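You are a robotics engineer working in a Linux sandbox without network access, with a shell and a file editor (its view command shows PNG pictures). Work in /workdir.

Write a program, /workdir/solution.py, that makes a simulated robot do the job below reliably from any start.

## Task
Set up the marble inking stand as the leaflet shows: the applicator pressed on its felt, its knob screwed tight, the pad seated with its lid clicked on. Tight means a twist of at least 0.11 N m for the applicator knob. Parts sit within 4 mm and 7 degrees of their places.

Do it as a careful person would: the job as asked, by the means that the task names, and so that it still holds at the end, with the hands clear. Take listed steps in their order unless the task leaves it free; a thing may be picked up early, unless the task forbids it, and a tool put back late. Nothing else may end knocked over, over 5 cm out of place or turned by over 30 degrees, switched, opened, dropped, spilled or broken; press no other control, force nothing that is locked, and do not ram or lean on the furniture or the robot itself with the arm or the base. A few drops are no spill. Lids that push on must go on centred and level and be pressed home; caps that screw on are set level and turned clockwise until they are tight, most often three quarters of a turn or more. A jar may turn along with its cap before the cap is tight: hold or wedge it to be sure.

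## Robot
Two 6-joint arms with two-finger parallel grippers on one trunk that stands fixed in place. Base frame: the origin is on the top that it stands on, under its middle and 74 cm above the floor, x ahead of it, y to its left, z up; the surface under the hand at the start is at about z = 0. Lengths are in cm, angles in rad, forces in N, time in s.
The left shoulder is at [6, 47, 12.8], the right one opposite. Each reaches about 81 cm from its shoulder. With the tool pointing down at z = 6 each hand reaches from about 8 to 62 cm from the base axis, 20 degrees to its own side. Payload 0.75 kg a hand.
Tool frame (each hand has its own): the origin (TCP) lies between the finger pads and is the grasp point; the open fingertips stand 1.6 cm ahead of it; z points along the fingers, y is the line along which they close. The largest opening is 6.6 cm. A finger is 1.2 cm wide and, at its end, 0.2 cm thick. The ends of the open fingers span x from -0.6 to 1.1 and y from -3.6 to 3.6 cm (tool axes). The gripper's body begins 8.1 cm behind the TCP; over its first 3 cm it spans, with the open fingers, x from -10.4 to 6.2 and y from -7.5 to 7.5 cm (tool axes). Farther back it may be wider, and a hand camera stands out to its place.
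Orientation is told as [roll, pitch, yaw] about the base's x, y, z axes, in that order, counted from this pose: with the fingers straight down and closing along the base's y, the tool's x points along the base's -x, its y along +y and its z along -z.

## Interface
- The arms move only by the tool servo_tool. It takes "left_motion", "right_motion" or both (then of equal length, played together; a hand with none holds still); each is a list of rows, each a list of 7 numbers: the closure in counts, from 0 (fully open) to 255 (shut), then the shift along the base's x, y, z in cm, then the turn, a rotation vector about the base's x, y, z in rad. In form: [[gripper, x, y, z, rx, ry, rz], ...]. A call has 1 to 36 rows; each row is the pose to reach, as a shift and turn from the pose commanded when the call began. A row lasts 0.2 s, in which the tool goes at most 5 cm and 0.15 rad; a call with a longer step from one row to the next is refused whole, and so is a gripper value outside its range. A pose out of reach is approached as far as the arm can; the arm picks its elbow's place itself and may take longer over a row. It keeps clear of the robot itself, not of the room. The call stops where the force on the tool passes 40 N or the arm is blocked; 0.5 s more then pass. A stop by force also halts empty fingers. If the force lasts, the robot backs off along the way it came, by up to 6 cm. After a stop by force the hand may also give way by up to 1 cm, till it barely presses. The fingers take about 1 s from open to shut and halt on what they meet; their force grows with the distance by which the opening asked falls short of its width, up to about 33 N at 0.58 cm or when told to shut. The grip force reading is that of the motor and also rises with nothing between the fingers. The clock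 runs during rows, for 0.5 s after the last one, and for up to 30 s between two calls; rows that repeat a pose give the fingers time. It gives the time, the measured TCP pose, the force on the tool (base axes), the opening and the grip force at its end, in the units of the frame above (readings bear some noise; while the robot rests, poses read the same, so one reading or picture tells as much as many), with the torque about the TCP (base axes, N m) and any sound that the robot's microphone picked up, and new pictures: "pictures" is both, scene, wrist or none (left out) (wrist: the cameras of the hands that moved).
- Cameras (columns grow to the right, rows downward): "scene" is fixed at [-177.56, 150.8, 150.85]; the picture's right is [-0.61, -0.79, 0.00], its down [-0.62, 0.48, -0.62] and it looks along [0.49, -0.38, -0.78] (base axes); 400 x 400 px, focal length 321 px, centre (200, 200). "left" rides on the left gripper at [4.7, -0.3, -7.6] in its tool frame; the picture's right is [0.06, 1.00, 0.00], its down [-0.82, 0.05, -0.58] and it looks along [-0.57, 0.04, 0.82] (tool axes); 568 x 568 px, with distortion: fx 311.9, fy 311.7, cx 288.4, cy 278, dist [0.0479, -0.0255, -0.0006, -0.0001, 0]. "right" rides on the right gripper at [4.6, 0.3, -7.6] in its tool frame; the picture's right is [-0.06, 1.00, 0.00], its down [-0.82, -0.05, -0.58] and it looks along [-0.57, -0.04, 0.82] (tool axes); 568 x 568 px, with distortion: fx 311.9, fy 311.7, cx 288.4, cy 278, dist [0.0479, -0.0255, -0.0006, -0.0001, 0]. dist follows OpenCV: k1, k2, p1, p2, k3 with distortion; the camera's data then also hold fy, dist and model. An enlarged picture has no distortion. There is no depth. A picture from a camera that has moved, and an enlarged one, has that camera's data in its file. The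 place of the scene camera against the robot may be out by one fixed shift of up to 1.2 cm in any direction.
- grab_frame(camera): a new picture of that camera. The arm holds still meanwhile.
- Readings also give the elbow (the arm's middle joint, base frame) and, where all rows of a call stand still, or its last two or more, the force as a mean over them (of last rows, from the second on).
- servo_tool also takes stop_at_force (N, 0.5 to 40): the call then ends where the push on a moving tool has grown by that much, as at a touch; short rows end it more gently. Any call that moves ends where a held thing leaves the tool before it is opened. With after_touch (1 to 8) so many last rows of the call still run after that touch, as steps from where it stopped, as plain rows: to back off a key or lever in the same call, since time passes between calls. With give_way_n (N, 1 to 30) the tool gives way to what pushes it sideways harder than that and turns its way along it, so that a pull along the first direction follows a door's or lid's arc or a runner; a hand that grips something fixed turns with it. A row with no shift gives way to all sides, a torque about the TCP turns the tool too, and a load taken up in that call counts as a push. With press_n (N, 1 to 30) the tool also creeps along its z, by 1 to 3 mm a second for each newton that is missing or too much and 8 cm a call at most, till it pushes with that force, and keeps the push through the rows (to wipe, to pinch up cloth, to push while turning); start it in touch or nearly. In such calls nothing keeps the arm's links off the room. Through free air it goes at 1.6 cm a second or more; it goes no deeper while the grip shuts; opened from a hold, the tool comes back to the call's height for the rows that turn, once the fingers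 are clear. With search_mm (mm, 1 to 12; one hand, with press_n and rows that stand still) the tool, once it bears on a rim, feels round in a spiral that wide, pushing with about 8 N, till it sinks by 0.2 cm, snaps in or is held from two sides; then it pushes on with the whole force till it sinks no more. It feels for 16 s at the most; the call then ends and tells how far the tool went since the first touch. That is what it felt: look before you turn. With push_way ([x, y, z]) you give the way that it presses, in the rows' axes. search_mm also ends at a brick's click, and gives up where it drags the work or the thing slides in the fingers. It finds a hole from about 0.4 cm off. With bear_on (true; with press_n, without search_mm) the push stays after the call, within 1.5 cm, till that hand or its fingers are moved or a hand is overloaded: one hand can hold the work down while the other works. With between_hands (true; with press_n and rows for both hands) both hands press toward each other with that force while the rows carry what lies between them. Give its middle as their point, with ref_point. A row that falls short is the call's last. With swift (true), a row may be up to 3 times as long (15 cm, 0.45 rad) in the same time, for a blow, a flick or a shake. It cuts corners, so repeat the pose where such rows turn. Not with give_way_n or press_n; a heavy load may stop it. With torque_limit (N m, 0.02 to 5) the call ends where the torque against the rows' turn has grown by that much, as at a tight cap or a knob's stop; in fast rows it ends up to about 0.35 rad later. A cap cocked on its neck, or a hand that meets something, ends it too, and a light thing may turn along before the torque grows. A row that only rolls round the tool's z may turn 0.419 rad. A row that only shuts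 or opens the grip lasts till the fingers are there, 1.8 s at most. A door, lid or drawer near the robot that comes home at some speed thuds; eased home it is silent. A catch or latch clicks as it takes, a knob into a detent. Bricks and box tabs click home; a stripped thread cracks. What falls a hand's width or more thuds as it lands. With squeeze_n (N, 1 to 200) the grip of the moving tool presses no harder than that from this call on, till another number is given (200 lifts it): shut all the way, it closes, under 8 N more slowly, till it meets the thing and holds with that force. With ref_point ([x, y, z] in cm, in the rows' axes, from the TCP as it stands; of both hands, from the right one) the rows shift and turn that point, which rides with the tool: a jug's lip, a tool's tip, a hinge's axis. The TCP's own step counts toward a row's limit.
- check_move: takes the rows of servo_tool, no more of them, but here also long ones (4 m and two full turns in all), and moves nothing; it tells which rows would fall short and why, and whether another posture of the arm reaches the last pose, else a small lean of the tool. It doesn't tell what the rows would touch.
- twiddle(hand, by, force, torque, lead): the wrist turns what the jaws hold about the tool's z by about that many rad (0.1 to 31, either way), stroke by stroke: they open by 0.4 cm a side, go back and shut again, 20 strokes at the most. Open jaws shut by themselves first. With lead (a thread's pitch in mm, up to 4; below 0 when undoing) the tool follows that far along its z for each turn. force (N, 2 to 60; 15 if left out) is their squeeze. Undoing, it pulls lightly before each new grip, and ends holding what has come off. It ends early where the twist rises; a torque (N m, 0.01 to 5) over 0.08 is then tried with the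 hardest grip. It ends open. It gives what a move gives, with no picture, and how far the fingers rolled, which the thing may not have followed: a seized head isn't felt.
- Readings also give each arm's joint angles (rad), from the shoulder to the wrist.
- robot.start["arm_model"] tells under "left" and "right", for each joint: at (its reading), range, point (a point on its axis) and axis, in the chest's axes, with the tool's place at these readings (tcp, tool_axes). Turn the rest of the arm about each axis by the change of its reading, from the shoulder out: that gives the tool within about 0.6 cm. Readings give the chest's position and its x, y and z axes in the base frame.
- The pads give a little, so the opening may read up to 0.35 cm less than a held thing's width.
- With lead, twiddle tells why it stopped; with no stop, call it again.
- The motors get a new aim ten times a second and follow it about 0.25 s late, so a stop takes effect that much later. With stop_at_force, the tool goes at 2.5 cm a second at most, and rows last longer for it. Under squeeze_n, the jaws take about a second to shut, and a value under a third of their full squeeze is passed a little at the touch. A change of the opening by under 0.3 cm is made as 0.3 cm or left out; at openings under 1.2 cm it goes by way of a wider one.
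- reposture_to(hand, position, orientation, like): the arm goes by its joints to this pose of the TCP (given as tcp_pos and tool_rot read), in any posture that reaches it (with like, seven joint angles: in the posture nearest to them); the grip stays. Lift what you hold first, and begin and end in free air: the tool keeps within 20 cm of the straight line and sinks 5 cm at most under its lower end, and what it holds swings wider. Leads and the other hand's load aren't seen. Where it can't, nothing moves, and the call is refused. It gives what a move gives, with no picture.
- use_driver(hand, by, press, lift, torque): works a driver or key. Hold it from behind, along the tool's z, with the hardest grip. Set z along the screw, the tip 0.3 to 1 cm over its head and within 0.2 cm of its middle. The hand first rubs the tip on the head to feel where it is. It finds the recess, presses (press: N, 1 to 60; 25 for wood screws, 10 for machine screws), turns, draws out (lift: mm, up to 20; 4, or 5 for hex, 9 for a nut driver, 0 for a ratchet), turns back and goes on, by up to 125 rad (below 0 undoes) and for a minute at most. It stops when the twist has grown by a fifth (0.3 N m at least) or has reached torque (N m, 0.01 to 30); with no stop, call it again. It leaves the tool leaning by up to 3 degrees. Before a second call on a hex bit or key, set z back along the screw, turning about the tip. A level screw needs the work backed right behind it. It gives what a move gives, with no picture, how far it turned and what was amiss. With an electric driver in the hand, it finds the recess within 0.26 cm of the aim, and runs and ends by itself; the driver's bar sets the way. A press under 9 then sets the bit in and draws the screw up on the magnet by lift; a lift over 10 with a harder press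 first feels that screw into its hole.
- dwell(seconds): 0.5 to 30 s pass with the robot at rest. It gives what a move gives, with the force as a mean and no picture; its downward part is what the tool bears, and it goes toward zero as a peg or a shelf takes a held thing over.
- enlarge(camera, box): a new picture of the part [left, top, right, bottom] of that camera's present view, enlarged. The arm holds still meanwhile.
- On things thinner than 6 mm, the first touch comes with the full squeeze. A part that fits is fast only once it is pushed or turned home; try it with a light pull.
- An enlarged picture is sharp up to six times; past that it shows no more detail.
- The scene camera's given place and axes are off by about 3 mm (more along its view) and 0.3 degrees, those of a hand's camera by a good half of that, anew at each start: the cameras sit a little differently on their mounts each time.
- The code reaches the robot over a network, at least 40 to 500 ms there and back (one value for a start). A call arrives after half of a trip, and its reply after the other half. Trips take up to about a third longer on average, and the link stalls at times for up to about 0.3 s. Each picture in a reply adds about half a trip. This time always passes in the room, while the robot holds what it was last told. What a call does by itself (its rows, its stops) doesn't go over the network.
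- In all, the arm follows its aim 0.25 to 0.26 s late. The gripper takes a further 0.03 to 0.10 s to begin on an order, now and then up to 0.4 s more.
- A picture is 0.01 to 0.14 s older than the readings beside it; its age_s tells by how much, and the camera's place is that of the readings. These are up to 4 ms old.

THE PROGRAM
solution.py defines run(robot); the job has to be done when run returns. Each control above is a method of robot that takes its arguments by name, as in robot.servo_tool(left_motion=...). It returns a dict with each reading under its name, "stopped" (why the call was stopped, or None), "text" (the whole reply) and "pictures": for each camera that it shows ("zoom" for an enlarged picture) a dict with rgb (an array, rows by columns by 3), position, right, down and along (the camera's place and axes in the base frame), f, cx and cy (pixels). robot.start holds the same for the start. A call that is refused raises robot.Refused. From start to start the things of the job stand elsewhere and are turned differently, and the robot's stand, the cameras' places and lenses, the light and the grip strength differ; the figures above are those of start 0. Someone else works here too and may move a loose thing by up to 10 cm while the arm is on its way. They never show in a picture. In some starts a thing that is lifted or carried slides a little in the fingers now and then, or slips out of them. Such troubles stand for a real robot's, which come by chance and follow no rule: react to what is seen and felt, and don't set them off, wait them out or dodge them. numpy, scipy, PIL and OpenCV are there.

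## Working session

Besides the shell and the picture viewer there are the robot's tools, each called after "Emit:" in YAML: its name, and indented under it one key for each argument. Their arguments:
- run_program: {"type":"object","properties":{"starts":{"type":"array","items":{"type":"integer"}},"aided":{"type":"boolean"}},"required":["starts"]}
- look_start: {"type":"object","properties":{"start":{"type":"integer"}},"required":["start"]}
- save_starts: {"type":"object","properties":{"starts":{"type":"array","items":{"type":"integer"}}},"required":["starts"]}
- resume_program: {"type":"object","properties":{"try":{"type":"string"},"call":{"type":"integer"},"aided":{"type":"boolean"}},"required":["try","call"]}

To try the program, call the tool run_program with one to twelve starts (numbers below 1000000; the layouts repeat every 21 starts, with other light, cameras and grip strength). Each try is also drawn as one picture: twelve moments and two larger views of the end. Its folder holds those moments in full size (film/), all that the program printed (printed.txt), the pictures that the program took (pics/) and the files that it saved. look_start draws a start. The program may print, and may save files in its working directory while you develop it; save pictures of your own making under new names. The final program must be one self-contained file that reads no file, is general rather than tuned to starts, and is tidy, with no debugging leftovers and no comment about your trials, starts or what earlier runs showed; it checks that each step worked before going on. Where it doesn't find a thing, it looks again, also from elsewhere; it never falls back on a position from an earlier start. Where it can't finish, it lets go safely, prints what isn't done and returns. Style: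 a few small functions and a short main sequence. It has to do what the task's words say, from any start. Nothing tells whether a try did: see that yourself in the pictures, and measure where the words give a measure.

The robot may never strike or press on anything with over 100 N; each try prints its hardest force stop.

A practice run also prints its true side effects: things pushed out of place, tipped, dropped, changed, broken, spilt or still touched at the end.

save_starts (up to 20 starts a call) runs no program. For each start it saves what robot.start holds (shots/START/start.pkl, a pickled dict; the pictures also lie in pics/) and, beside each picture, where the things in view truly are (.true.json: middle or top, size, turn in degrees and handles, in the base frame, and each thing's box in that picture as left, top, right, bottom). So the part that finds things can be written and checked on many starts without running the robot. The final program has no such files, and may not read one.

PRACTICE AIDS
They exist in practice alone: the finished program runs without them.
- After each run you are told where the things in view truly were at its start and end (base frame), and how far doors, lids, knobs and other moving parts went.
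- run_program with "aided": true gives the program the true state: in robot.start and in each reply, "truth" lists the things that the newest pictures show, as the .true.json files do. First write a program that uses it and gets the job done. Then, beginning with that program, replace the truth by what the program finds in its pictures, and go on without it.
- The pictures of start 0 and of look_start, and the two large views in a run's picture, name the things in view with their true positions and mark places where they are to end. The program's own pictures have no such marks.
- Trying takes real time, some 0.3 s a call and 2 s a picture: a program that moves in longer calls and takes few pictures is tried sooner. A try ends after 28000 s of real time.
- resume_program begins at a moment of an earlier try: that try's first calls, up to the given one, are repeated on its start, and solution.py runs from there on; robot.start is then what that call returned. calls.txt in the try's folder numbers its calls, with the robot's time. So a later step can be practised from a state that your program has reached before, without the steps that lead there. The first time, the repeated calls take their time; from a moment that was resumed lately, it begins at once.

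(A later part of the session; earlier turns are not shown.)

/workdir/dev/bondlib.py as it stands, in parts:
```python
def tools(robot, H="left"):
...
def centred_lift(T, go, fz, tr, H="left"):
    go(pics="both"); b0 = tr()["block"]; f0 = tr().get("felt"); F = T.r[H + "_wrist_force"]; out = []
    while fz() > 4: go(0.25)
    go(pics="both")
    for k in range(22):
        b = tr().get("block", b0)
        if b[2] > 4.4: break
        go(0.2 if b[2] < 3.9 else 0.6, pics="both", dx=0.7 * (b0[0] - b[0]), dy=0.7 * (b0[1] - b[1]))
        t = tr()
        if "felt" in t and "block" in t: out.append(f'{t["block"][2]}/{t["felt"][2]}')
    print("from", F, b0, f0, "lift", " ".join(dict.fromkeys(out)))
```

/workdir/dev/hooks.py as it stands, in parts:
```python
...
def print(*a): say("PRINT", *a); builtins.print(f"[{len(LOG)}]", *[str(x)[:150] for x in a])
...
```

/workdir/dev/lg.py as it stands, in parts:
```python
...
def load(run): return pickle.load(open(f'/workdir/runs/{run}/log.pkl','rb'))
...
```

Emit:
run_program:
  starts: [423,424,425,427,428,429,430,431,433,435,436,439]
  aided: true

```text
start 423: the program ran to its end; ended at 597 s after 293 calls; force stops 0; side effects: stand knob is still touched; picture: runs/065_start423/film.png
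truly, at the start (base frame, cm): marble inking stand middle [20.2, -1.3, 1.1], turned -129.0 degrees; applicator block middle [28.4, 22.3, 2.0], turned 107.0 degrees; small solvent pad middle [12.3, -17.7, 2.0], turned -74.0 degrees; solvent pad lid middle [22.8, -31.9, 1.5], turned 122.0 degrees; craft foil roll middle [68.0, -53.0, 7.5], turned 90.0 degrees; solvent pad board middle [15.7, -27.6, 0.4], turned -116.0 degrees; applicator parts board middle [16.6, 26.9, 0.8], turned -73.0 degrees; blank tag carton middle [67.0, 48.0, 3.0], turned -98.0 degrees; inking leaflet middle [46.9, -7.8, 13.3], turned -103.0 degrees
truly, at the end (base frame, cm): marble inking stand middle [20.2, -1.3, 1.1], turned -129.0 degrees; applicator block middle [24.9, 5.7, 4.8], turned 50.0 degrees; small solvent pad middle [12.3, -17.7, 2.0], turned -74.0 degrees; applicator knob middle [24.9, 5.7, 7.3], turned -113.0 degrees; solvent pad lid middle [22.8, -31.9, 1.5], turned 122.0 degrees; solvent pad board middle [15.7, -27.6, 0.4], turned -116.0 degrees; applicator parts board middle [16.6, 26.9, 0.8], turned -73.0 degrees; inking leaflet middle [46.9, -7.8, 13.3], turned -103.0 degrees
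[293] BOND  | end None
KeyboardInterrupt: done

start 424: the program ran to its end; ended at 560 s after 258 calls; force stops 0; side effects: stand knob is still touched; picture: runs/065_start424/film.png
truly, at the start (base frame, cm): marble inking stand middle [19.7, 0.9, 1.1], turned 19.0 degrees; applicator block middle [20.6, 23.4, 2.3], turned -117.0 degrees; small solvent pad middle [13.1, -25.6, 2.0], turned 65.0 degrees; applicator knob middle [18.5, 40.3, 1.3], turned -152.0 degrees; craft foil roll middle [68.0, -53.0, 7.5], turned 90.0 degrees; solvent pad board middle [12.5, -26.7, 0.4], turned -97.0 degrees; applicator parts board middle [11.8, 23.8, 0.8], turned -70.0 degrees; inking leaflet middle [47.3, 8.5, 13.3], turned -72.0 degrees
truly, at the end (base frame, cm): marble inking stand middle [19.7, 0.9, 1.1], turned 19.0 degrees; white blending felt middle [12.0, -2.6, 3.1], turned 18.0 degrees; applicator block middle [12.0, -2.7, 4.7], turned -162.0 degrees; small solvent pad middle [13.1, -25.6, 2.0], turned 65.0 degrees; applicator knob middle [12.0, -2.7, 7.2], turned -27.0 degrees; solvent pad lid middle [20.9, -14.5, 1.1], turned -31.0 degrees; solvent pad board middle [12.5, -26.7, 0.4], turned -97.0 degrees; applicator parts board middle [11.8, 23.8, 0.8], turned -70.0 degrees; inking leaflet middle [47.3, 8.5, 13.3], turned -72.0 degrees
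[258] BOND 3.3/1.6 3.4/1.7 3.7/2.0 4.0/2.3 | end 3.1
KeyboardInterrupt: done

start 425: the program ran to its end; ended at 630 s after 288 calls; force stops 0; side effects: stand knob is still touched; picture: runs/065_start425/film.png
truly, at the start (base frame, cm): marble inking stand middle [22.1, -1.9, 1.1], turned 158.0 degrees; applicator block middle [22.8, 31.4, 1.9], turned -44.0 degrees; small solvent pad middle [5.4, -14.8, 1.7], turned -62.0 degrees; solvent pad lid middle [21.9, -16.4, 1.4], turned 150.0 degrees; inking leaflet middle [48.2, -12.8, 13.3], turned -80.0 degrees; solvent pad board middle [13.5, -24.4, 0.4], turned -110.0 degrees; applicator parts board middle [11.7, 26.6, 0.8], turned -79.0 degrees; blank tag carton middle [67.0, 48.0, 3.0], turned -98.0 degrees
truly, at the end (base frame, cm): marble inking stand middle [22.1, -2.0, 1.1], turned 158.0 degrees; applicator block middle [22.8, -4.6, 5.4], turned 156.0 degrees; small solvent pad middle [5.4, -14.8, 1.7], turned -62.0 degrees; applicator knob middle [22.8, -4.6, 7.9], turned -88.0 degrees; solvent pad lid middle [21.9, -16.4, 1.4], turned 150.0 degrees; solvent pad board middle [13.5, -24.4, 0.4], turned -110.0 degrees; applicator parts board middle [11.7, 26.6, 0.8], turned -79.0 degrees; inking leaflet middle [48.2, -12.8, 13.3], turned -80.0 degrees
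[288] BOND  | end None
KeyboardInterrupt: done

start 427: the program ran to its end; ended at 817 s after 330 calls; force stops 0; side effects: stand knob is still touched; picture: runs/065_start427/film.png
truly, at the start (base frame, cm): marble inking stand middle [17.5, -3.1, 1.1], turned -19.0 degrees; applicator block middle [26.7, 14.5, 1.5], turned -61.0 degrees; craft foil roll middle [68.0, -53.0, 7.5], turned 90.0 degrees; solvent pad board middle [18.9, -23.7, 0.4], turned -97.0 degrees; applicator parts board middle [15.0, 26.5, 0.8], turned -90.0 degrees
truly, at the end (base frame, cm): marble inking stand middle [17.5, -3.2, 1.1], turned -19.0 degrees; white blending felt middle [12.0, 2.3, 4.4], turned -20.0 degrees; applicator block middle [11.9, 2.3, 6.0], turned -21.0 degrees; small solvent pad middle [19.1, -16.5, 2.0], turned -138.0 degrees; applicator knob middle [11.9, 2.3, 8.5], turned 151.0 degrees; solvent pad lid middle [28.5, -25.0, 1.4], turned -152.0 degrees; applicator parts board middle [15.0, 26.5, 0.8], turned -90.0 degrees; solvent pad board middle [18.9, -23.7, 0.4], turned -97.0 degrees; inking leaflet middle [45.7, 0.5, 13.3], turned -86.0 degrees
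[116] block: the block has moved
[330] BOND 3.3/1.7 3.5/1.9 3.7/2.0 3.9/2.2 | end 4.4
KeyboardInterrupt: done

start 428: the program ran to its end; ended at 530 s after 258 calls; force stops 0; side effects: stand knob is still touched; picture: runs/065_start428/film.png
truly, at the start (base frame, cm): marble inking stand middle [18.8, 4.7, 1.1], turned -14.0 degrees; white blending felt middle [10.0, 20.8, 1.8], turned -78.0 degrees; applicator block middle [17.3, 26.2, 2.3], turned -62.0 degrees; small solvent pad middle [17.2, -18.1, 2.0], turned 56.0 degrees; applicator knob middle [12.9, 32.6, 2.2], turned 178.0 degrees; solvent pad lid middle [4.2, -18.6, 1.1], turned 132.0 degrees; craft foil roll middle [68.0, -53.0, 7.5], turned 90.0 degrees; blank tag carton middle [67.0, 48.0, 3.0], turned -98.0 degrees; solvent pad board middle [18.1, -19.1, 0.4], turned -59.0 degrees; applicator parts board middle [13.2, 26.1, 0.8], turned -78.0 degrees
truly, at the end (base frame, cm): marble inking stand middle [18.8, 4.7, 1.1], turned -14.0 degrees; white blending felt middle [16.8, 8.7, 4.0], turned -16.0 degrees; applicator block middle [16.7, 8.7, 5.6], turned -16.0 degrees; small solvent pad middle [17.2, -18.1, 2.0], turned 56.0 degrees; applicator knob middle [16.8, 8.6, 8.1], turned -58.0 degrees; solvent pad lid middle [4.2, -18.6, 1.1], turned 132.0 degrees; applicator parts board middle [13.2, 26.1, 0.8], turned -78.0 degrees; solvent pad board middle [18.1, -19.1, 0.4], turned -59.0 degrees; inking leaflet middle [47.4, 1.0, 13.3], turned -100.0 degrees
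[258] BOND 3.3/1.7 3.4/1.7 3.6/2.0 3.8/2.1 | end 4.0
KeyboardInterrupt: done

start 429: the program ran to its end; ended at 723 s after 308 calls; force stops 0; side effects: stand knob is still touched; picture: runs/065_start429/film.png
truly, at the start (base frame, cm): marble inking stand middle [16.7, 1.9, 1.1], turned -49.0 degrees; white blending felt middle [20.8, -20.1, 1.8], turned 83.0 degrees; applicator block middle [24.1, -29.8, 2.3], turned 11.0 degrees; small solvent pad middle [26.8, 27.1, 2.0], turned 158.0 degrees; solvent pad lid middle [26.9, 16.0, 1.5], turned -1.0 degrees; solvent pad board middle [18.3, 23.3, 0.4], turned 90.0 degrees; applicator parts board middle [16.1, -24.1, 0.8], turned 83.0 degrees
truly, at the end (base frame, cm): marble inking stand middle [16.7, 1.9, 1.1], turned -50.0 degrees; white blending felt middle [13.7, 5.7, 1.6], turned -49.0 degrees; applicator block middle [13.6, 5.5, 3.9], turned 130.0 degrees; small solvent pad middle [26.8, 27.1, 2.0], turned 158.0 degrees; applicator knob middle [13.7, 5.4, 6.4], turned -85.0 degrees; solvent pad lid middle [26.9, 16.0, 1.5], turned -1.0 degrees; solvent pad board middle [18.3, 23.3, 0.4], turned 90.0 degrees; applicator parts board middle [16.1, -24.1, 0.8], turned 83.0 degrees; inking leaflet middle [-19.3, -1.4, 13.3], turned 86.0 degrees
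[56] knob: the knob has moved
KeyboardInterrupt: slow simulator

start 430: the program ran to its end; ended at 584 s after 249 calls; force stops 0; side effects: stand knob is still touched; picture: runs/065_start430/film.png
truly, at the start (base frame, cm): marble inking stand middle [19.9, 3.0, 1.1], turned -143.0 degrees; applicator block middle [6.6, 23.8, 1.9], turned 46.0 degrees; solvent pad lid middle [21.8, -21.7, 1.5], turned -145.0 degrees; craft foil roll middle [68.0, -53.0, 7.5], turned 90.0 degrees; solvent pad board middle [14.8, -27.1, 0.4], turned -104.0 degrees; applicator parts board middle [18.3, 25.1, 0.8], turned -89.0 degrees; blank tag carton middle [67.0, 48.0, 3.0], turned -98.0 degrees; inking leaflet middle [47.0, -8.8, 13.3], turned -106.0 degrees
truly, at the end (base frame, cm): marble inking stand middle [20.1, 2.7, 1.1], turned -144.0 degrees; applicator block middle [25.8, 9.2, 5.2], turned 35.0 degrees; applicator knob middle [25.9, 9.2, 7.7], turned 142.0 degrees; solvent pad lid middle [21.8, -21.7, 1.5], turned -145.0 degrees; applicator parts board middle [18.3, 25.1, 0.8], turned -89.0 degrees; solvent pad board middle [14.8, -27.1, 0.4], turned -104.0 degrees; inking leaflet middle [47.0, -8.8, 13.3], turned -106.0 degrees; album tag board middle [38.0, 26.5, -22.2], turned -90.0 degrees
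[249] BOND  | end None
KeyboardInterrupt: done

start 431: the program ran to its end; ended at 271 s after 128 calls; force stops 0; side effects: none; picture: runs/065_start431/film.png
truly, at the start (base frame, cm): marble inking stand middle [18.8, 0.4, 1.1], turned 41.0 degrees; applicator block middle [2.5, 22.4, 1.5], turned -76.0 degrees; solvent pad lid middle [27.7, -20.6, 0.7], turned -25.0 degrees; inking leaflet middle [45.2, -5.4, 13.3], turned -94.0 degrees; applicator parts board middle [16.6, 22.3, 0.8], turned -85.0 degrees; solvent pad board middle [10.4, -24.9, 0.4], turned -86.0 degrees; blank tag carton middle [67.0, 48.0, 3.0], turned -98.0 degrees
truly, at the end (base frame, cm): marble inking stand middle [18.7, 0.5, 1.1], turned 41.0 degrees; applicator block middle [15.1, -2.5, 3.2], turned -139.0 degrees; small solvent pad middle [13.7, -24.1, 2.0], turned 113.0 degrees; applicator knob middle [21.3, 3.1, 3.3], turned 154.0 degrees; solvent pad lid middle [27.7, -20.6, 0.7], turned -25.0 degrees; applicator parts board middle [16.5, 22.3, 0.8], turned -85.0 degrees; solvent pad board middle [10.4, -24.9, 0.4], turned -86.0 degrees; inking leaflet middle [45.2, -5.4, 13.3], turned -94.0 degrees
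KeyboardInterrupt: slow simulator

start 433: the program ran to its end; ended at 535 s after 267 calls; force stops 0; side effects: stand knob is still touched; picture: runs/065_start433/film.png
truly, at the start (base frame, cm): marble inking stand middle [20.8, 3.2, 1.1], turned -145.0 degrees; applicator block middle [27.8, 26.3, 2.3], turned -62.0 degrees; small solvent pad middle [2.0, -28.2, 2.0], turned -117.0 degrees; solvent pad lid middle [20.6, -15.8, 1.2], turned -178.0 degrees; craft foil roll middle [68.0, -53.0, 7.5], turned 90.0 degrees; applicator parts board middle [19.4, 24.7, 0.8], turned -87.0 degrees; blank tag carton middle [67.0, 48.0, 3.0], turned -98.0 degrees; inking leaflet middle [48.4, 5.7, 13.3], turned -108.0 degrees; solvent pad board middle [9.4, -23.7, 0.4], turned -112.0 degrees
truly, at the end (base frame, cm): marble inking stand middle [20.8, 3.2, 1.1], turned -145.0 degrees; white blending felt middle [26.3, 9.3, 3.8], turned -147.0 degrees; applicator block middle [26.3, 9.4, 5.5], turned -146.0 degrees; small solvent pad middle [2.0, -28.2, 2.0], turned -117.0 degrees; applicator knob middle [26.3, 9.4, 7.9], turned -135.0 degrees; solvent pad lid middle [20.6, -15.8, 1.2], turned -178.0 degrees; applicator parts board middle [19.4, 24.7, 0.8], turned -87.0 degrees; inking leaflet middle [48.4, 5.7, 13.3], turned -108.0 degrees; solvent pad board middle [9.4, -23.7, 0.4], turned -112.0 degrees
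[84] block: the block has moved
[267] BOND 3.4/1.8 3.6/2.0 3.9/2.3 4.2/2.5 | end 3.8
KeyboardInterrupt: done

start 435: the program ran to its end; ended at 575 s after 256 calls; force stops 0; side effects: stand knob is still touched; picture: runs/065_start435/film.png
truly, at the start (base frame, cm): marble inking stand middle [23.7, 0.4, 1.1], turned 84.0 degrees; applicator block middle [2.3, 22.2, 1.9], turned -17.0 degrees; solvent pad lid middle [23.9, -17.4, 1.3], turned -176.0 degrees; craft foil roll middle [68.0, -53.0, 7.5], turned 90.0 degrees; applicator parts board middle [15.1, 24.2, 0.8], turned -111.0 degrees; solvent pad board middle [14.3, -24.7, 0.4], turned -112.0 degrees; blank tag carton middle [67.0, 48.0, 3.0], turned -98.0 degrees
truly, at the end (base frame, cm): marble inking stand middle [23.7, 0.4, 1.1], turned 84.0 degrees; white blending felt middle [19.5, -5.6, 3.2], turned 84.0 degrees; applicator block middle [19.5, -5.6, 4.9], turned -97.0 degrees; applicator knob middle [19.6, -5.6, 7.3], turned -102.0 degrees; solvent pad lid middle [23.9, -17.4, 1.3], turned -176.0 degrees; solvent pad board middle [14.3, -24.7, 0.4], turned -112.0 degrees; applicator parts board middle [15.1, 24.2, 0.8], turned -111.0 degrees; inking leaflet middle [46.2, 7.5, 13.3], turned -87.0 degrees; album cover board middle [38.0, -28.5, -22.2], turned -90.0 degrees; tile frame middle [38.7, -1.0, -30.1], turned -90.0 degrees; orange album tag middle [31.8, 35.1, -21.3], turned -90.0 degrees
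[256] BOND 3.3/1.6 3.5/1.9 3.7/2.1 4.0/2.3 | end 3.2
KeyboardInterrupt: done

start 436: the program ran to its end; ended at 617 s after 278 calls; force stops 0; side effects: stand knob is still touched; picture: runs/065_start436/film.png
truly, at the start (base frame, cm): marble inking stand middle [22.3, -1.0, 1.1], turned 42.0 degrees; applicator block middle [12.4, 13.9, 2.0], turned 121.0 degrees; small solvent pad middle [2.4, -28.2, 1.2], turned -9.0 degrees; solvent pad lid middle [27.0, -19.0, 1.5], turned 28.0 degrees; craft foil roll middle [68.0, -53.0, 7.5], turned 90.0 degrees; solvent pad board middle [18.4, -23.9, 0.4], turned -96.0 degrees; applicator parts board middle [10.5, 25.9, 0.8], turned -96.0 degrees; inking leaflet middle [48.4, -4.6, 13.3], turned -79.0 degrees
truly, at the end (base frame, cm): marble inking stand middle [22.3, -1.0, 1.1], turned 42.0 degrees; white blending felt middle [15.4, -5.4, 3.6], turned 40.0 degrees; applicator block middle [15.5, -5.5, 5.2], turned -140.0 degrees; small solvent pad middle [2.4, -28.2, 1.2], turned -9.0 degrees; applicator knob middle [15.5, -5.4, 7.7], turned 4.0 degrees; solvent pad lid middle [27.0, -19.0, 1.5], turned 28.0 degrees; solvent pad board middle [18.4, -23.9, 0.4], turned -96.0 degrees; applicator parts board middle [10.5, 25.9, 0.8], turned -96.0 degrees; inking leaflet middle [48.4, -4.6, 13.3], turned -79.0 degrees
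[50] knob: the knob has moved
[57] knob: the knob is not to be found
[278] BOND 3.3/1.7 3.6/1.9 3.8/2.1 4.1/2.4 | end 3.6
KeyboardInterrupt: done

start 439: the program ran to its end; ended at 623 s after 216 calls; force stops 0; side effects: stand knob is still touched; picture: runs/065_start439/film.png
truly, at the start (base frame, cm): marble inking stand middle [21.8, 2.6, 1.1], turned -115.0 degrees; applicator block middle [4.1, 13.4, 1.9], turned -58.0 degrees; small solvent pad middle [27.2, -13.6, 1.2], turned -119.0 degrees; solvent pad lid middle [16.9, -21.3, 1.5], turned 159.0 degrees; craft foil roll middle [68.0, -53.0, 7.5], turned 90.0 degrees; inking leaflet middle [47.0, 10.5, 13.3], turned -95.0 degrees; applicator parts board middle [13.5, 25.6, 0.8], turned -89.0 degrees; solvent pad board middle [15.2, -24.9, 0.4], turned -120.0 degrees
truly, at the end (base frame, cm): marble inking stand middle [21.8, 2.6, 1.1], turned -115.0 degrees; applicator block middle [23.7, 6.8, 3.2], turned 66.0 degrees; small solvent pad middle [27.2, -13.6, 1.2], turned -119.0 degrees; applicator knob middle [23.7, 6.8, 5.7], turned -73.0 degrees; solvent pad lid middle [16.9, -21.3, 1.5], turned 159.0 degrees; applicator parts board middle [13.5, 25.6, 0.8], turned -89.0 degrees; inking leaflet middle [47.0, 10.5, 13.3], turned -95.0 degrees; solvent pad board middle [15.2, -24.9, 0.4], turned -120.0 degrees; frame bar board middle [38.0, 26.5, -30.6], turned -90.0 degrees
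[80] block: the block has moved
KeyboardInterrupt: slow simulator
```

```bash
cd /workdir; cat > dev/slow.py <<'E'
import pickle,sys,numpy as np
for k in sys.argv[1:]:
    L=pickle.load(open(f'/workdir/runs/{k}/log.pkl','rb')); t=0; rows=[]
    for e in L:
        if e['call']=='servo_tool': rows.append((e['n'],e['wall']/max(e['t']-t,0.5)))
        t=e.get('t',t)
    r=np.array(rows)
    print(k,'median %.2f'%np.median(r[:,1]),' '.join(f'{int(n)}:{v:.1f}' for n,v in r[-26:]))
E
python3 dev/slow.py 065_start429 065_start431 065_start439 059_start423 065_start436; grep "press\|INSPECT\|twist" runs/065_start429/out.txt runs/065_start431/out.txt runs/065_start439/out.txt | cut -c15-150 | awk 'NR<40' | grep -v "twist 0.0\|twist -0"
```

```text
065_start429 median 0.42 268:0.5 269:0.4 270:0.5 271:0.7 272:0.5 273:0.5 274:0.5 275:0.5 276:0.5 277:0.6 278:0.5 279:0.7 280:0.6 281:0.4 282:0.3 283:0.3 285:0.3 289:0.2 290:0.3 291:0.3 292:0.4 293:0.5 296:0.4 299:0.4 302:0.3 305:9.7
065_start431 median 0.39 89:0.3 90:0.4 91:0.7 93:0.4 94:0.5 95:0.8 97:0.4 99:0.5 101:0.5 103:0.5 105:0.6 107:0.6 109:0.5 111:0.5 113:0.4 115:0.6 117:0.6 118:0.5 119:0.6 120:0.5 121:0.8 122:0.6 123:0.8 124:9.1 125:11.5 126:11.6
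065_start439 median 0.35 190:0.6 191:0.5 192:0.3 193:0.3 194:0.3 195:0.4 196:0.6 197:0.5 198:0.3 199:0.3 200:0.3 201:0.5 202:0.6 203:0.4 204:0.3 205:0.3 206:0.3 207:0.4 208:0.6 209:0.5 210:0.6 211:0.6 212:0.5 213:3.9 214:39.1 215:33.5
059_start423 median 0.42 232:0.6 233:0.7 234:0.6 235:0.7 236:0.6 237:0.7 238:0.7 239:0.6 240:0.8 241:0.9 242:0.7 243:0.6 244:0.6 245:0.6 246:0.3 247:0.3 249:0.3 251:0.3 252:0.4 253:0.5 254:0.7 257:0.5 260:0.7 263:0.6 266:0.6 269:39.6
065_start436 median 0.40 229:0.5 230:0.6 231:0.7 232:0.5 233:9.7 234:0.6 235:0.6 236:0.6 237:0.6 238:0.4 239:0.4 240:0.3 242:0.3 246:0.2 247:0.3 248:0.4 249:0.6 252:0.5 255:0.5 258:0.3 261:0.5 264:0.4 267:0.5 270:0.4 273:0.5 276:0.4
429/out.txt:[46] INSPECT felt True [ 1.1 -0.2 -1.7] tilt 0.1 su 1.00/1.00 true [ 0.9  0.3  0.  -1.   0. ]
429/out.txt:[129]   press block [0.4, 2.7, 10.9] 
429/out.txt:[135] INSPECT block True [-0.3 -0.1  0.5] tilt 1.8 su 0.89/1.00 true [-0.5  0.2 -0.5  0.   0. ]
429/out.txt:[250]    twist 0.16 q7 -0.12
429/out.txt:[255]    twist 0.161 q7 -0.08
429/out.txt:[260]    twist 0.19 q7 -0.04
429/out.txt:[265]    twist 0.202 q7 0.0
429/out.txt:[270]    twist 0.212 q7 0.05
429/out.txt:[275]    twist 0.195 q7 0.08
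429/out.txt:[280]    twist 0.445 q7 0.1
429/out.txt:[284] INSPECT block True [0.3 0.6 2.4] tilt 5.1 su 0.93/0.66 true [ 0.1  0.2 -0.5 -1.   0. ]
431/out.txt:[39] INSPECT felt True [ 0.5  0.5 -1.9] tilt 0.5 su 1.00/1.00 true [-1.3  0.9  0.   0.   0. ]
431/out.txt:[120]   press block [-0.1, -0.7, 12.5] 
431/out.txt:[127] INSPECT block True [-0.2  0.9 -0.3] tilt 0.9 su 0.93/1.00 true [ 0.1  1.  -0.5  0.   0. ]
439/out.txt:[38] INSPECT felt True [ 0.6 -0.2 -2.1] tilt 0.3 su 1.00/1.00 true [-0. -1.  0.  0.  0.]
439/out.txt:[127]   press block [-0.8, 0.6, 13.3] 
439/out.txt:[133] INSPECT block True [-0.5  0.1  0. ] tilt 2.3 su 0.92/1.00 true [ 0.9 -0.5 -0.5  0.   0. ]
439/out.txt:[215] hook steady_twist TypeError("type NoneType doesn't define __round__ method")
439/out.txt:    if (hand.reading["stopped"] or hand.twist - friction > 0.08) and tighten(hand, friction):
439/out.txt:    twist = steady_twist(hand) - friction
439/out.txt:  File "solution.py", line 1094, in steady_twist
```

```bash
cd /workdir && grep "stroke\|work_onto\|  seize" runs/065_start429/out.txt | cut -c1-130 | tail -16; cat dev/bondlib.py > solution.py; cat >> solution.py <<'E'
def run(robot):
    H = min(("left", "right"), key=lambda h: robot.start[h + "_gripper_width"])
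    T, go, fz, tr, test = tools(robot, H)
    centred_lift(T, go, fz, tr, H)
E
sed -i 's/if b\[2\] > 4.4: break/if b[2] > 3.75 and out or b[2] > 4.4: break/' dev/bondlib.py solution.py
```

```text
[78]   seize knob right lean 21 w 2.62 Fz 0.0 [ 5.1 -0.3 20.3]
[110]   seize block right lean 4 w 3.49 Fz 5.0 [ 3.6 -1.2  7.2]
[152]   seize knob left lean 5 w 2.66 Fz 5.3 [ 1.3  6.3 15.5]
[171]    work_onto_stud [-1.1  1.  -0.4  0.1  0.3 -0.2] st 0.99/0.25 est [ 1.5 -0.1  6.1] true [  0.9   0.3   6.5 -37.    0. ] Fz 
[172]    stroke 15 Mz 0.02 Fz 10.2 w 2.66 at [-0.7 -0.8 35.3]
[177]    stroke 24 Mz 0.06 Fz 2.3 w 2.62 at [ 0.5  0.2 40.7]
[182]    stroke 24 Mz 0.06 Fz 6.8 w 2.62 at [ 0.2  1.8 40.8]
[187]    stroke 24 Mz 0.05 Fz 3.5 w 2.66 at [ 0.6  0.3 39.3]
[193]    stroke 24 Mz 0.06 Fz 2.2 w 2.62 at [-0.2  1.1 37.7]
[198]    stroke 24 Mz 0.07 Fz 4.0 w 2.62 at [-0.5  1.9 37.5]
[204]    stroke 24 Mz 0.03 Fz 5.1 w 2.62 at [ 0.1  0.1 38.3]
[209]    stroke 24 Mz 0.05 Fz 6.8 w 2.62 at [-0.   0.3 37.1]
[215]    stroke 24 Mz 0.07 Fz 2.8 w 2.62 at [-0.2  1.  35.9]
[221]    stroke 24 Mz 0.07 Fz 3.5 w 2.66 at [ 0.5  1.2 35.5]
[226]    stroke 24 Mz 0.05 Fz 4.0 w 2.62 at [ 0.4 -0.3 35.5]
[231]    stroke 24 Mz -0.09 Fz 0.5 w 2.66 at [-0.8  0.6 35.2]
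```

Emit:
resume_program:
  try: "065_start429"
  call: 129
  aided: true

```text
start 429: the program ran to its end; ended at 328 s after 13 calls; force stops 0; side effects: stand block is still touched; picture: runs/066_start429/film.png
truly, at the start (base frame, cm): marble inking stand middle [16.7, 1.9, 1.1], turned -49.0 degrees; white blending felt middle [20.8, -20.1, 1.8], turned 83.0 degrees; applicator block middle [24.1, -29.8, 2.3], turned 11.0 degrees; small solvent pad middle [26.8, 27.1, 2.0], turned 158.0 degrees; solvent pad lid middle [26.9, 16.0, 1.5], turned -1.0 degrees; solvent pad board middle [18.3, 23.3, 0.4], turned 90.0 degrees; applicator parts board middle [16.1, -24.1, 0.8], turned 83.0 degrees
truly, at the end (base frame, cm): marble inking stand middle [16.7, 1.9, 1.1], turned -49.0 degrees; applicator block middle [13.5, 5.4, 4.9], turned 131.0 degrees; small solvent pad middle [26.8, 27.1, 2.0], turned 158.0 degrees; applicator knob middle [19.2, -1.0, 3.3], turned 55.0 degrees; solvent pad lid middle [26.9, 16.0, 1.5], turned -1.0 degrees; solvent pad board middle [18.3, 23.3, 0.4], turned 90.0 degrees; applicator parts board middle [16.1, -24.1, 0.8], turned 83.0 degrees; inking leaflet middle [-19.3, -1.4, 13.3], turned 86.0 degrees
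from [0.8, 1.5, 11.2] [13.6, 5.5, 3.3] None lift
```

Emit:
resume_program:
  try: "065_start429"
  call: 275
  aided: true

```text
start 429: the program ran to its end; ended at 704 s after 12 calls; force stops 0; side effects: stand knob is still touched; picture: runs/067_start429/film.png
truly, at the start (base frame, cm): marble inking stand middle [16.7, 1.9, 1.1], turned -49.0 degrees; white blending felt middle [20.8, -20.1, 1.8], turned 83.0 degrees; applicator block middle [24.1, -29.8, 2.3], turned 11.0 degrees; small solvent pad middle [26.8, 27.1, 2.0], turned 158.0 degrees; solvent pad lid middle [26.9, 16.0, 1.5], turned -1.0 degrees; solvent pad board middle [18.3, 23.3, 0.4], turned 90.0 degrees; applicator parts board middle [16.1, -24.1, 0.8], turned 83.0 degrees
truly, at the end (base frame, cm): marble inking stand middle [16.8, 1.9, 1.1], turned -50.0 degrees; applicator block middle [13.7, 5.6, 4.9], turned 127.0 degrees; small solvent pad middle [26.8, 27.1, 2.0], turned 158.0 degrees; applicator knob middle [13.7, 5.6, 7.4], turned -89.0 degrees; solvent pad lid middle [26.9, 16.0, 1.5], turned -1.0 degrees; solvent pad board middle [18.3, 23.3, 0.4], turned 90.0 degrees; applicator parts board middle [16.1, -24.1, 0.8], turned 83.0 degrees; inking leaflet middle [-19.3, -1.4, 13.3], turned 86.0 degrees
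from [-1.1, 0.5, -1.3] [13.7, 5.5, 3.3] None lift
```

```bash
cd /workdir && tail -12 runs/065_start429/out.txt | head -0; awk -F'[][]' '$2>=285' runs/065_start429/out.txt | grep -v "^ \|Trace" | head -8 | cut -c1-100; python3 - <<'E'
import pickle
L=pickle.load(open('/workdir/runs/065_start429/log.pkl','rb'))
for e in L[264:284]:
    if 'left_moment' in e: print(e['n'],e['left_moment'],e['left_wrist_force'],e['left_gripper_width'],e['left_joint angles'][-1],e.get('heard') or '')
E
```

```text
[295] [13.8, 5.4, 3.3] None
[298] [13.8, 5.5, 3.3] None
[301] [13.8, 5.6, 3.3] None
[304] [13.7, 5.6, 3.3] None
[305]   SLOW grab_frame 21
[306]   SLOW grab_frame 32
[307] [13.5, 5.8, 3.5] [13.7, 5.7, 1.6]
[307]   SLOW servo_tool 38
265 [0.17, -0.02, 0.2] [-0.8, -2.2, 2.4] 2.66 -0.003 
266 [-0.26, -0.07, 0.19] [-1.1, 2.2, -3.7] 2.66 -0.044 
267 [-0.25, -0.07, 0.24] [-0.7, 1.2, -2.7] 2.66 -0.045 
268 [-0.18, -0.07, 0.21] [-1.5, 2.0, -1.7] 2.66 -0.045 
269 [-0.16, -0.07, 0.19] [-0.1, 2.9, -1.1] 2.66 -0.045 
270 [-0.16, -0.09, 0.18] [-1.0, 2.8, -1.9] 2.66 -0.045 
271 [-0.09, 0.0, 0.23] [-0.5, 3.1, -1.8] 2.66 -0.08 
272 [-0.08, -0.05, 0.18] [-1.0, 2.5, -1.2] 2.66 -0.084 
273 [-0.09, -0.05, 0.21] [-0.9, 3.1, -0.8] 2.66 -0.084 
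274 [-0.03, 0.0, 0.16] [-1.1, 2.3, -1.6] 2.66 -0.084 
275 [-0.02, -0.04, 0.18] [-0.7, 2.5, -1.7] 2.66 -0.084 
276 [0.1, 0.01, 0.48] [-0.4, -1.4, 0.4] 2.66 -0.096 
277 [0.05, -0.01, 0.43] [0.2, -1.8, -1.2] 2.66 -0.096 
278 [0.05, -0.03, 0.44] [-1.1, -1.5, -0.1] 2.66 -0.096 
279 [0.07, 0.0, 0.47] [-0.5, -1.0, 0.3] 2.66 -0.096 
280 [0.1, 0.01, 0.42] [-1.2, -1.2, -0.5] 2.66 -0.098 
281 [0.03, 0.01, 0.03] [1.0, -0.8, -0.6] 4.16 -0.148 
282 [-0.12, -0.04, -0.01] [0.0, -0.1, -3.8] 4.16 -0.148 
283 [-0.12, -0.06, -0.02] [1.0, -0.8, -3.2] 6.56 -0.148 
```

Emit:
resume_program:
  try: "065_start429"
  call: 280
  aided: true

```text
start 429: the program ran to its end; ended at 705 s after 10 calls; force stops 0; side effects: stand knob is still touched; picture: runs/068_start429/film.png
truly, at the start (base frame, cm): marble inking stand middle [16.7, 1.9, 1.1], turned -49.0 degrees; white blending felt middle [20.8, -20.1, 1.8], turned 83.0 degrees; applicator block middle [24.1, -29.8, 2.3], turned 11.0 degrees; small solvent pad middle [26.8, 27.1, 2.0], turned 158.0 degrees; solvent pad lid middle [26.9, 16.0, 1.5], turned -1.0 degrees; solvent pad board middle [18.3, 23.3, 0.4], turned 90.0 degrees; applicator parts board middle [16.1, -24.1, 0.8], turned 83.0 degrees
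truly, at the end (base frame, cm): marble inking stand middle [16.7, 2.0, 1.1], turned -50.0 degrees; white blending felt middle [13.8, 5.5, 1.6], turned -54.0 degrees; applicator block middle [13.6, 5.4, 4.0], turned 125.0 degrees; small solvent pad middle [26.8, 27.1, 2.0], turned 158.0 degrees; applicator knob middle [13.7, 5.4, 6.5], turned -90.0 degrees; solvent pad lid middle [26.9, 16.0, 1.5], turned -1.0 degrees; solvent pad board middle [18.3, 23.3, 0.4], turned 90.0 degrees; applicator parts board middle [16.1, -24.1, 0.8], turned 83.0 degrees; inking leaflet middle [-19.3, -1.4, 13.3], turned 86.0 degrees
from [-0.9, -1.1, 0.0] [13.7, 5.5, 3.3] None lift 4.0/1.6
```

```bash
cd /workdir && python3 - <<'E'
import pickle
for s,a,b in ((431,119,126),(439,211,215)):
  L=pickle.load(open(f'/workdir/runs/065_start{s}/log.pkl','rb'))
  for e in L[a:b]:
    if 'left_moment' in e:
        h='left' if 'left_motion' in e['args'] else 'right'
        print(e['n'],h,e['args'][h+'_motion'][-1][:4],e[h+'_moment'],e[h+'_wrist_force'],e[h+'_gripper_width'],round(e['wall'],1),e['stopped'] and e['stopped'][:60])
E
cat dev/bondlib.py > solution.py; cat >> solution.py <<'E'
import time
def run(robot):
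    H = min(("left", "right"), key=lambda h: robot.start[h + "_gripper_width"])
    T, go, fz, tr, test = tools(robot, H)
    t = time.time(); go(n=6); print("wall", round(time.time() - t, 1))
    centred_lift(T, go, fz, tr, H)
    go(dx=2, dy=3, pics="both"); print("end", tr().get("felt"), round(time.time() - t))
E
```

```text
120 left [255, 0.0, 0.0, 0.0] [0.29, 0.08, 0.04] [-0.1, -0.7, 12.5] 3.5 0.7 None
121 left [255, 0.0, 0.0, 0.25] [0.2, 0.05, 0.02] [0.9, -4.4, 8.9] 3.5 0.7 None
122 left [255, -0.0, 0.0, 0.25] [0.02, 0.03, 0.02] [0.1, -2.7, 6.0] 3.5 0.6 None
123 left [255, -0.0, 0.0, 0.25] [-0.19, 0.0, -0.05] [-0.6, 4.3, -0.9] 3.5 0.8 None
124 left [62, 0.0, -0.0, -0.0] [-0.14, -0.01, -0.03] [-0.1, 6.4, -0.2] 5.0 11.8 None
125 left [62, -0.298, -0.4471, 6.9793] [-0.09, -0.08, -0.04] [-0.2, -2.3, -2.6] 5.0 25.3 None
126 left [0, 0.0, -0.0, 0.0] [-0.11, -0.12, 0.0] [0.3, 0.6, -3.7] 6.61 16.2 None
212 left [255, 0.0, -0.0, 0.0] [-0.13, -0.04, -0.09] [0.1, 0.6, -0.8] 2.65 0.6 None
213 left [255, 0.0, -0.0, 0.0] [-0.01, -0.04, 0.0] [-0.7, 0.4, 0.5] 2.65 4.3 None
214 left [255, 0.0, -0.0, 0.0] [-0.01, -0.03, -0.06] [-0.3, 0.8, 0.2] 2.65 43.0 None
215 left [255, 0.0, -0.0, 0.0] [-0.06, -0.09, 0.02] [-0.6, 0.4, 0.3] 2.65 36.8 None
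```

Emit:
resume_program:
  try: "065_start431"
  call: 124
  aided: true

```text
start 431: the program ran to its end; ended at 277 s after 12 calls; force stops 0; side effects: stand block is still touched; picture: runs/069_start431/film.png
truly, at the start (base frame, cm): marble inking stand middle [18.8, 0.4, 1.1], turned 41.0 degrees; applicator block middle [2.5, 22.4, 1.5], turned -76.0 degrees; solvent pad lid middle [27.7, -20.6, 0.7], turned -25.0 degrees; inking leaflet middle [45.2, -5.4, 13.3], turned -94.0 degrees; applicator parts board middle [16.6, 22.3, 0.8], turned -85.0 degrees; solvent pad board middle [10.4, -24.9, 0.4], turned -86.0 degrees; blank tag carton middle [67.0, 48.0, 3.0], turned -98.0 degrees
truly, at the end (base frame, cm): marble inking stand middle [18.7, 0.5, 1.1], turned 41.0 degrees; white blending felt middle [15.2, -2.3, 1.6], turned 41.0 degrees; applicator block middle [16.9, 0.2, 3.7], turned -139.0 degrees; small solvent pad middle [13.7, -24.1, 2.0], turned 113.0 degrees; applicator knob middle [21.3, 3.1, 3.3], turned 154.0 degrees; solvent pad lid middle [27.7, -20.6, 0.7], turned -25.0 degrees; applicator parts board middle [16.5, 22.3, 0.8], turned -85.0 degrees; solvent pad board middle [10.4, -24.9, 0.4], turned -86.0 degrees; inking leaflet middle [45.2, -5.4, 13.3], turned -94.0 degrees
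wall 1.1
from [-0.4, 2.3, 0.7] [15.1, -2.5, 3.2] None lift 4.3/1.6
end [15.2, -2.3, 1.6] 16
```

```bash
cd /workdir; ls; wc -l src/*.py
```

```text
dev
old
pics
runs
shots
solution.py
src
start0
   56 src/10_geometry.py
   68 src/20_shapes.py
  255 src/30_vision.py
  206 src/40_arm.py
  140 src/50_find.py
  272 src/60_handle.py
  195 src/70_knob.py
   70 src/80_job.py
 1262 total
```

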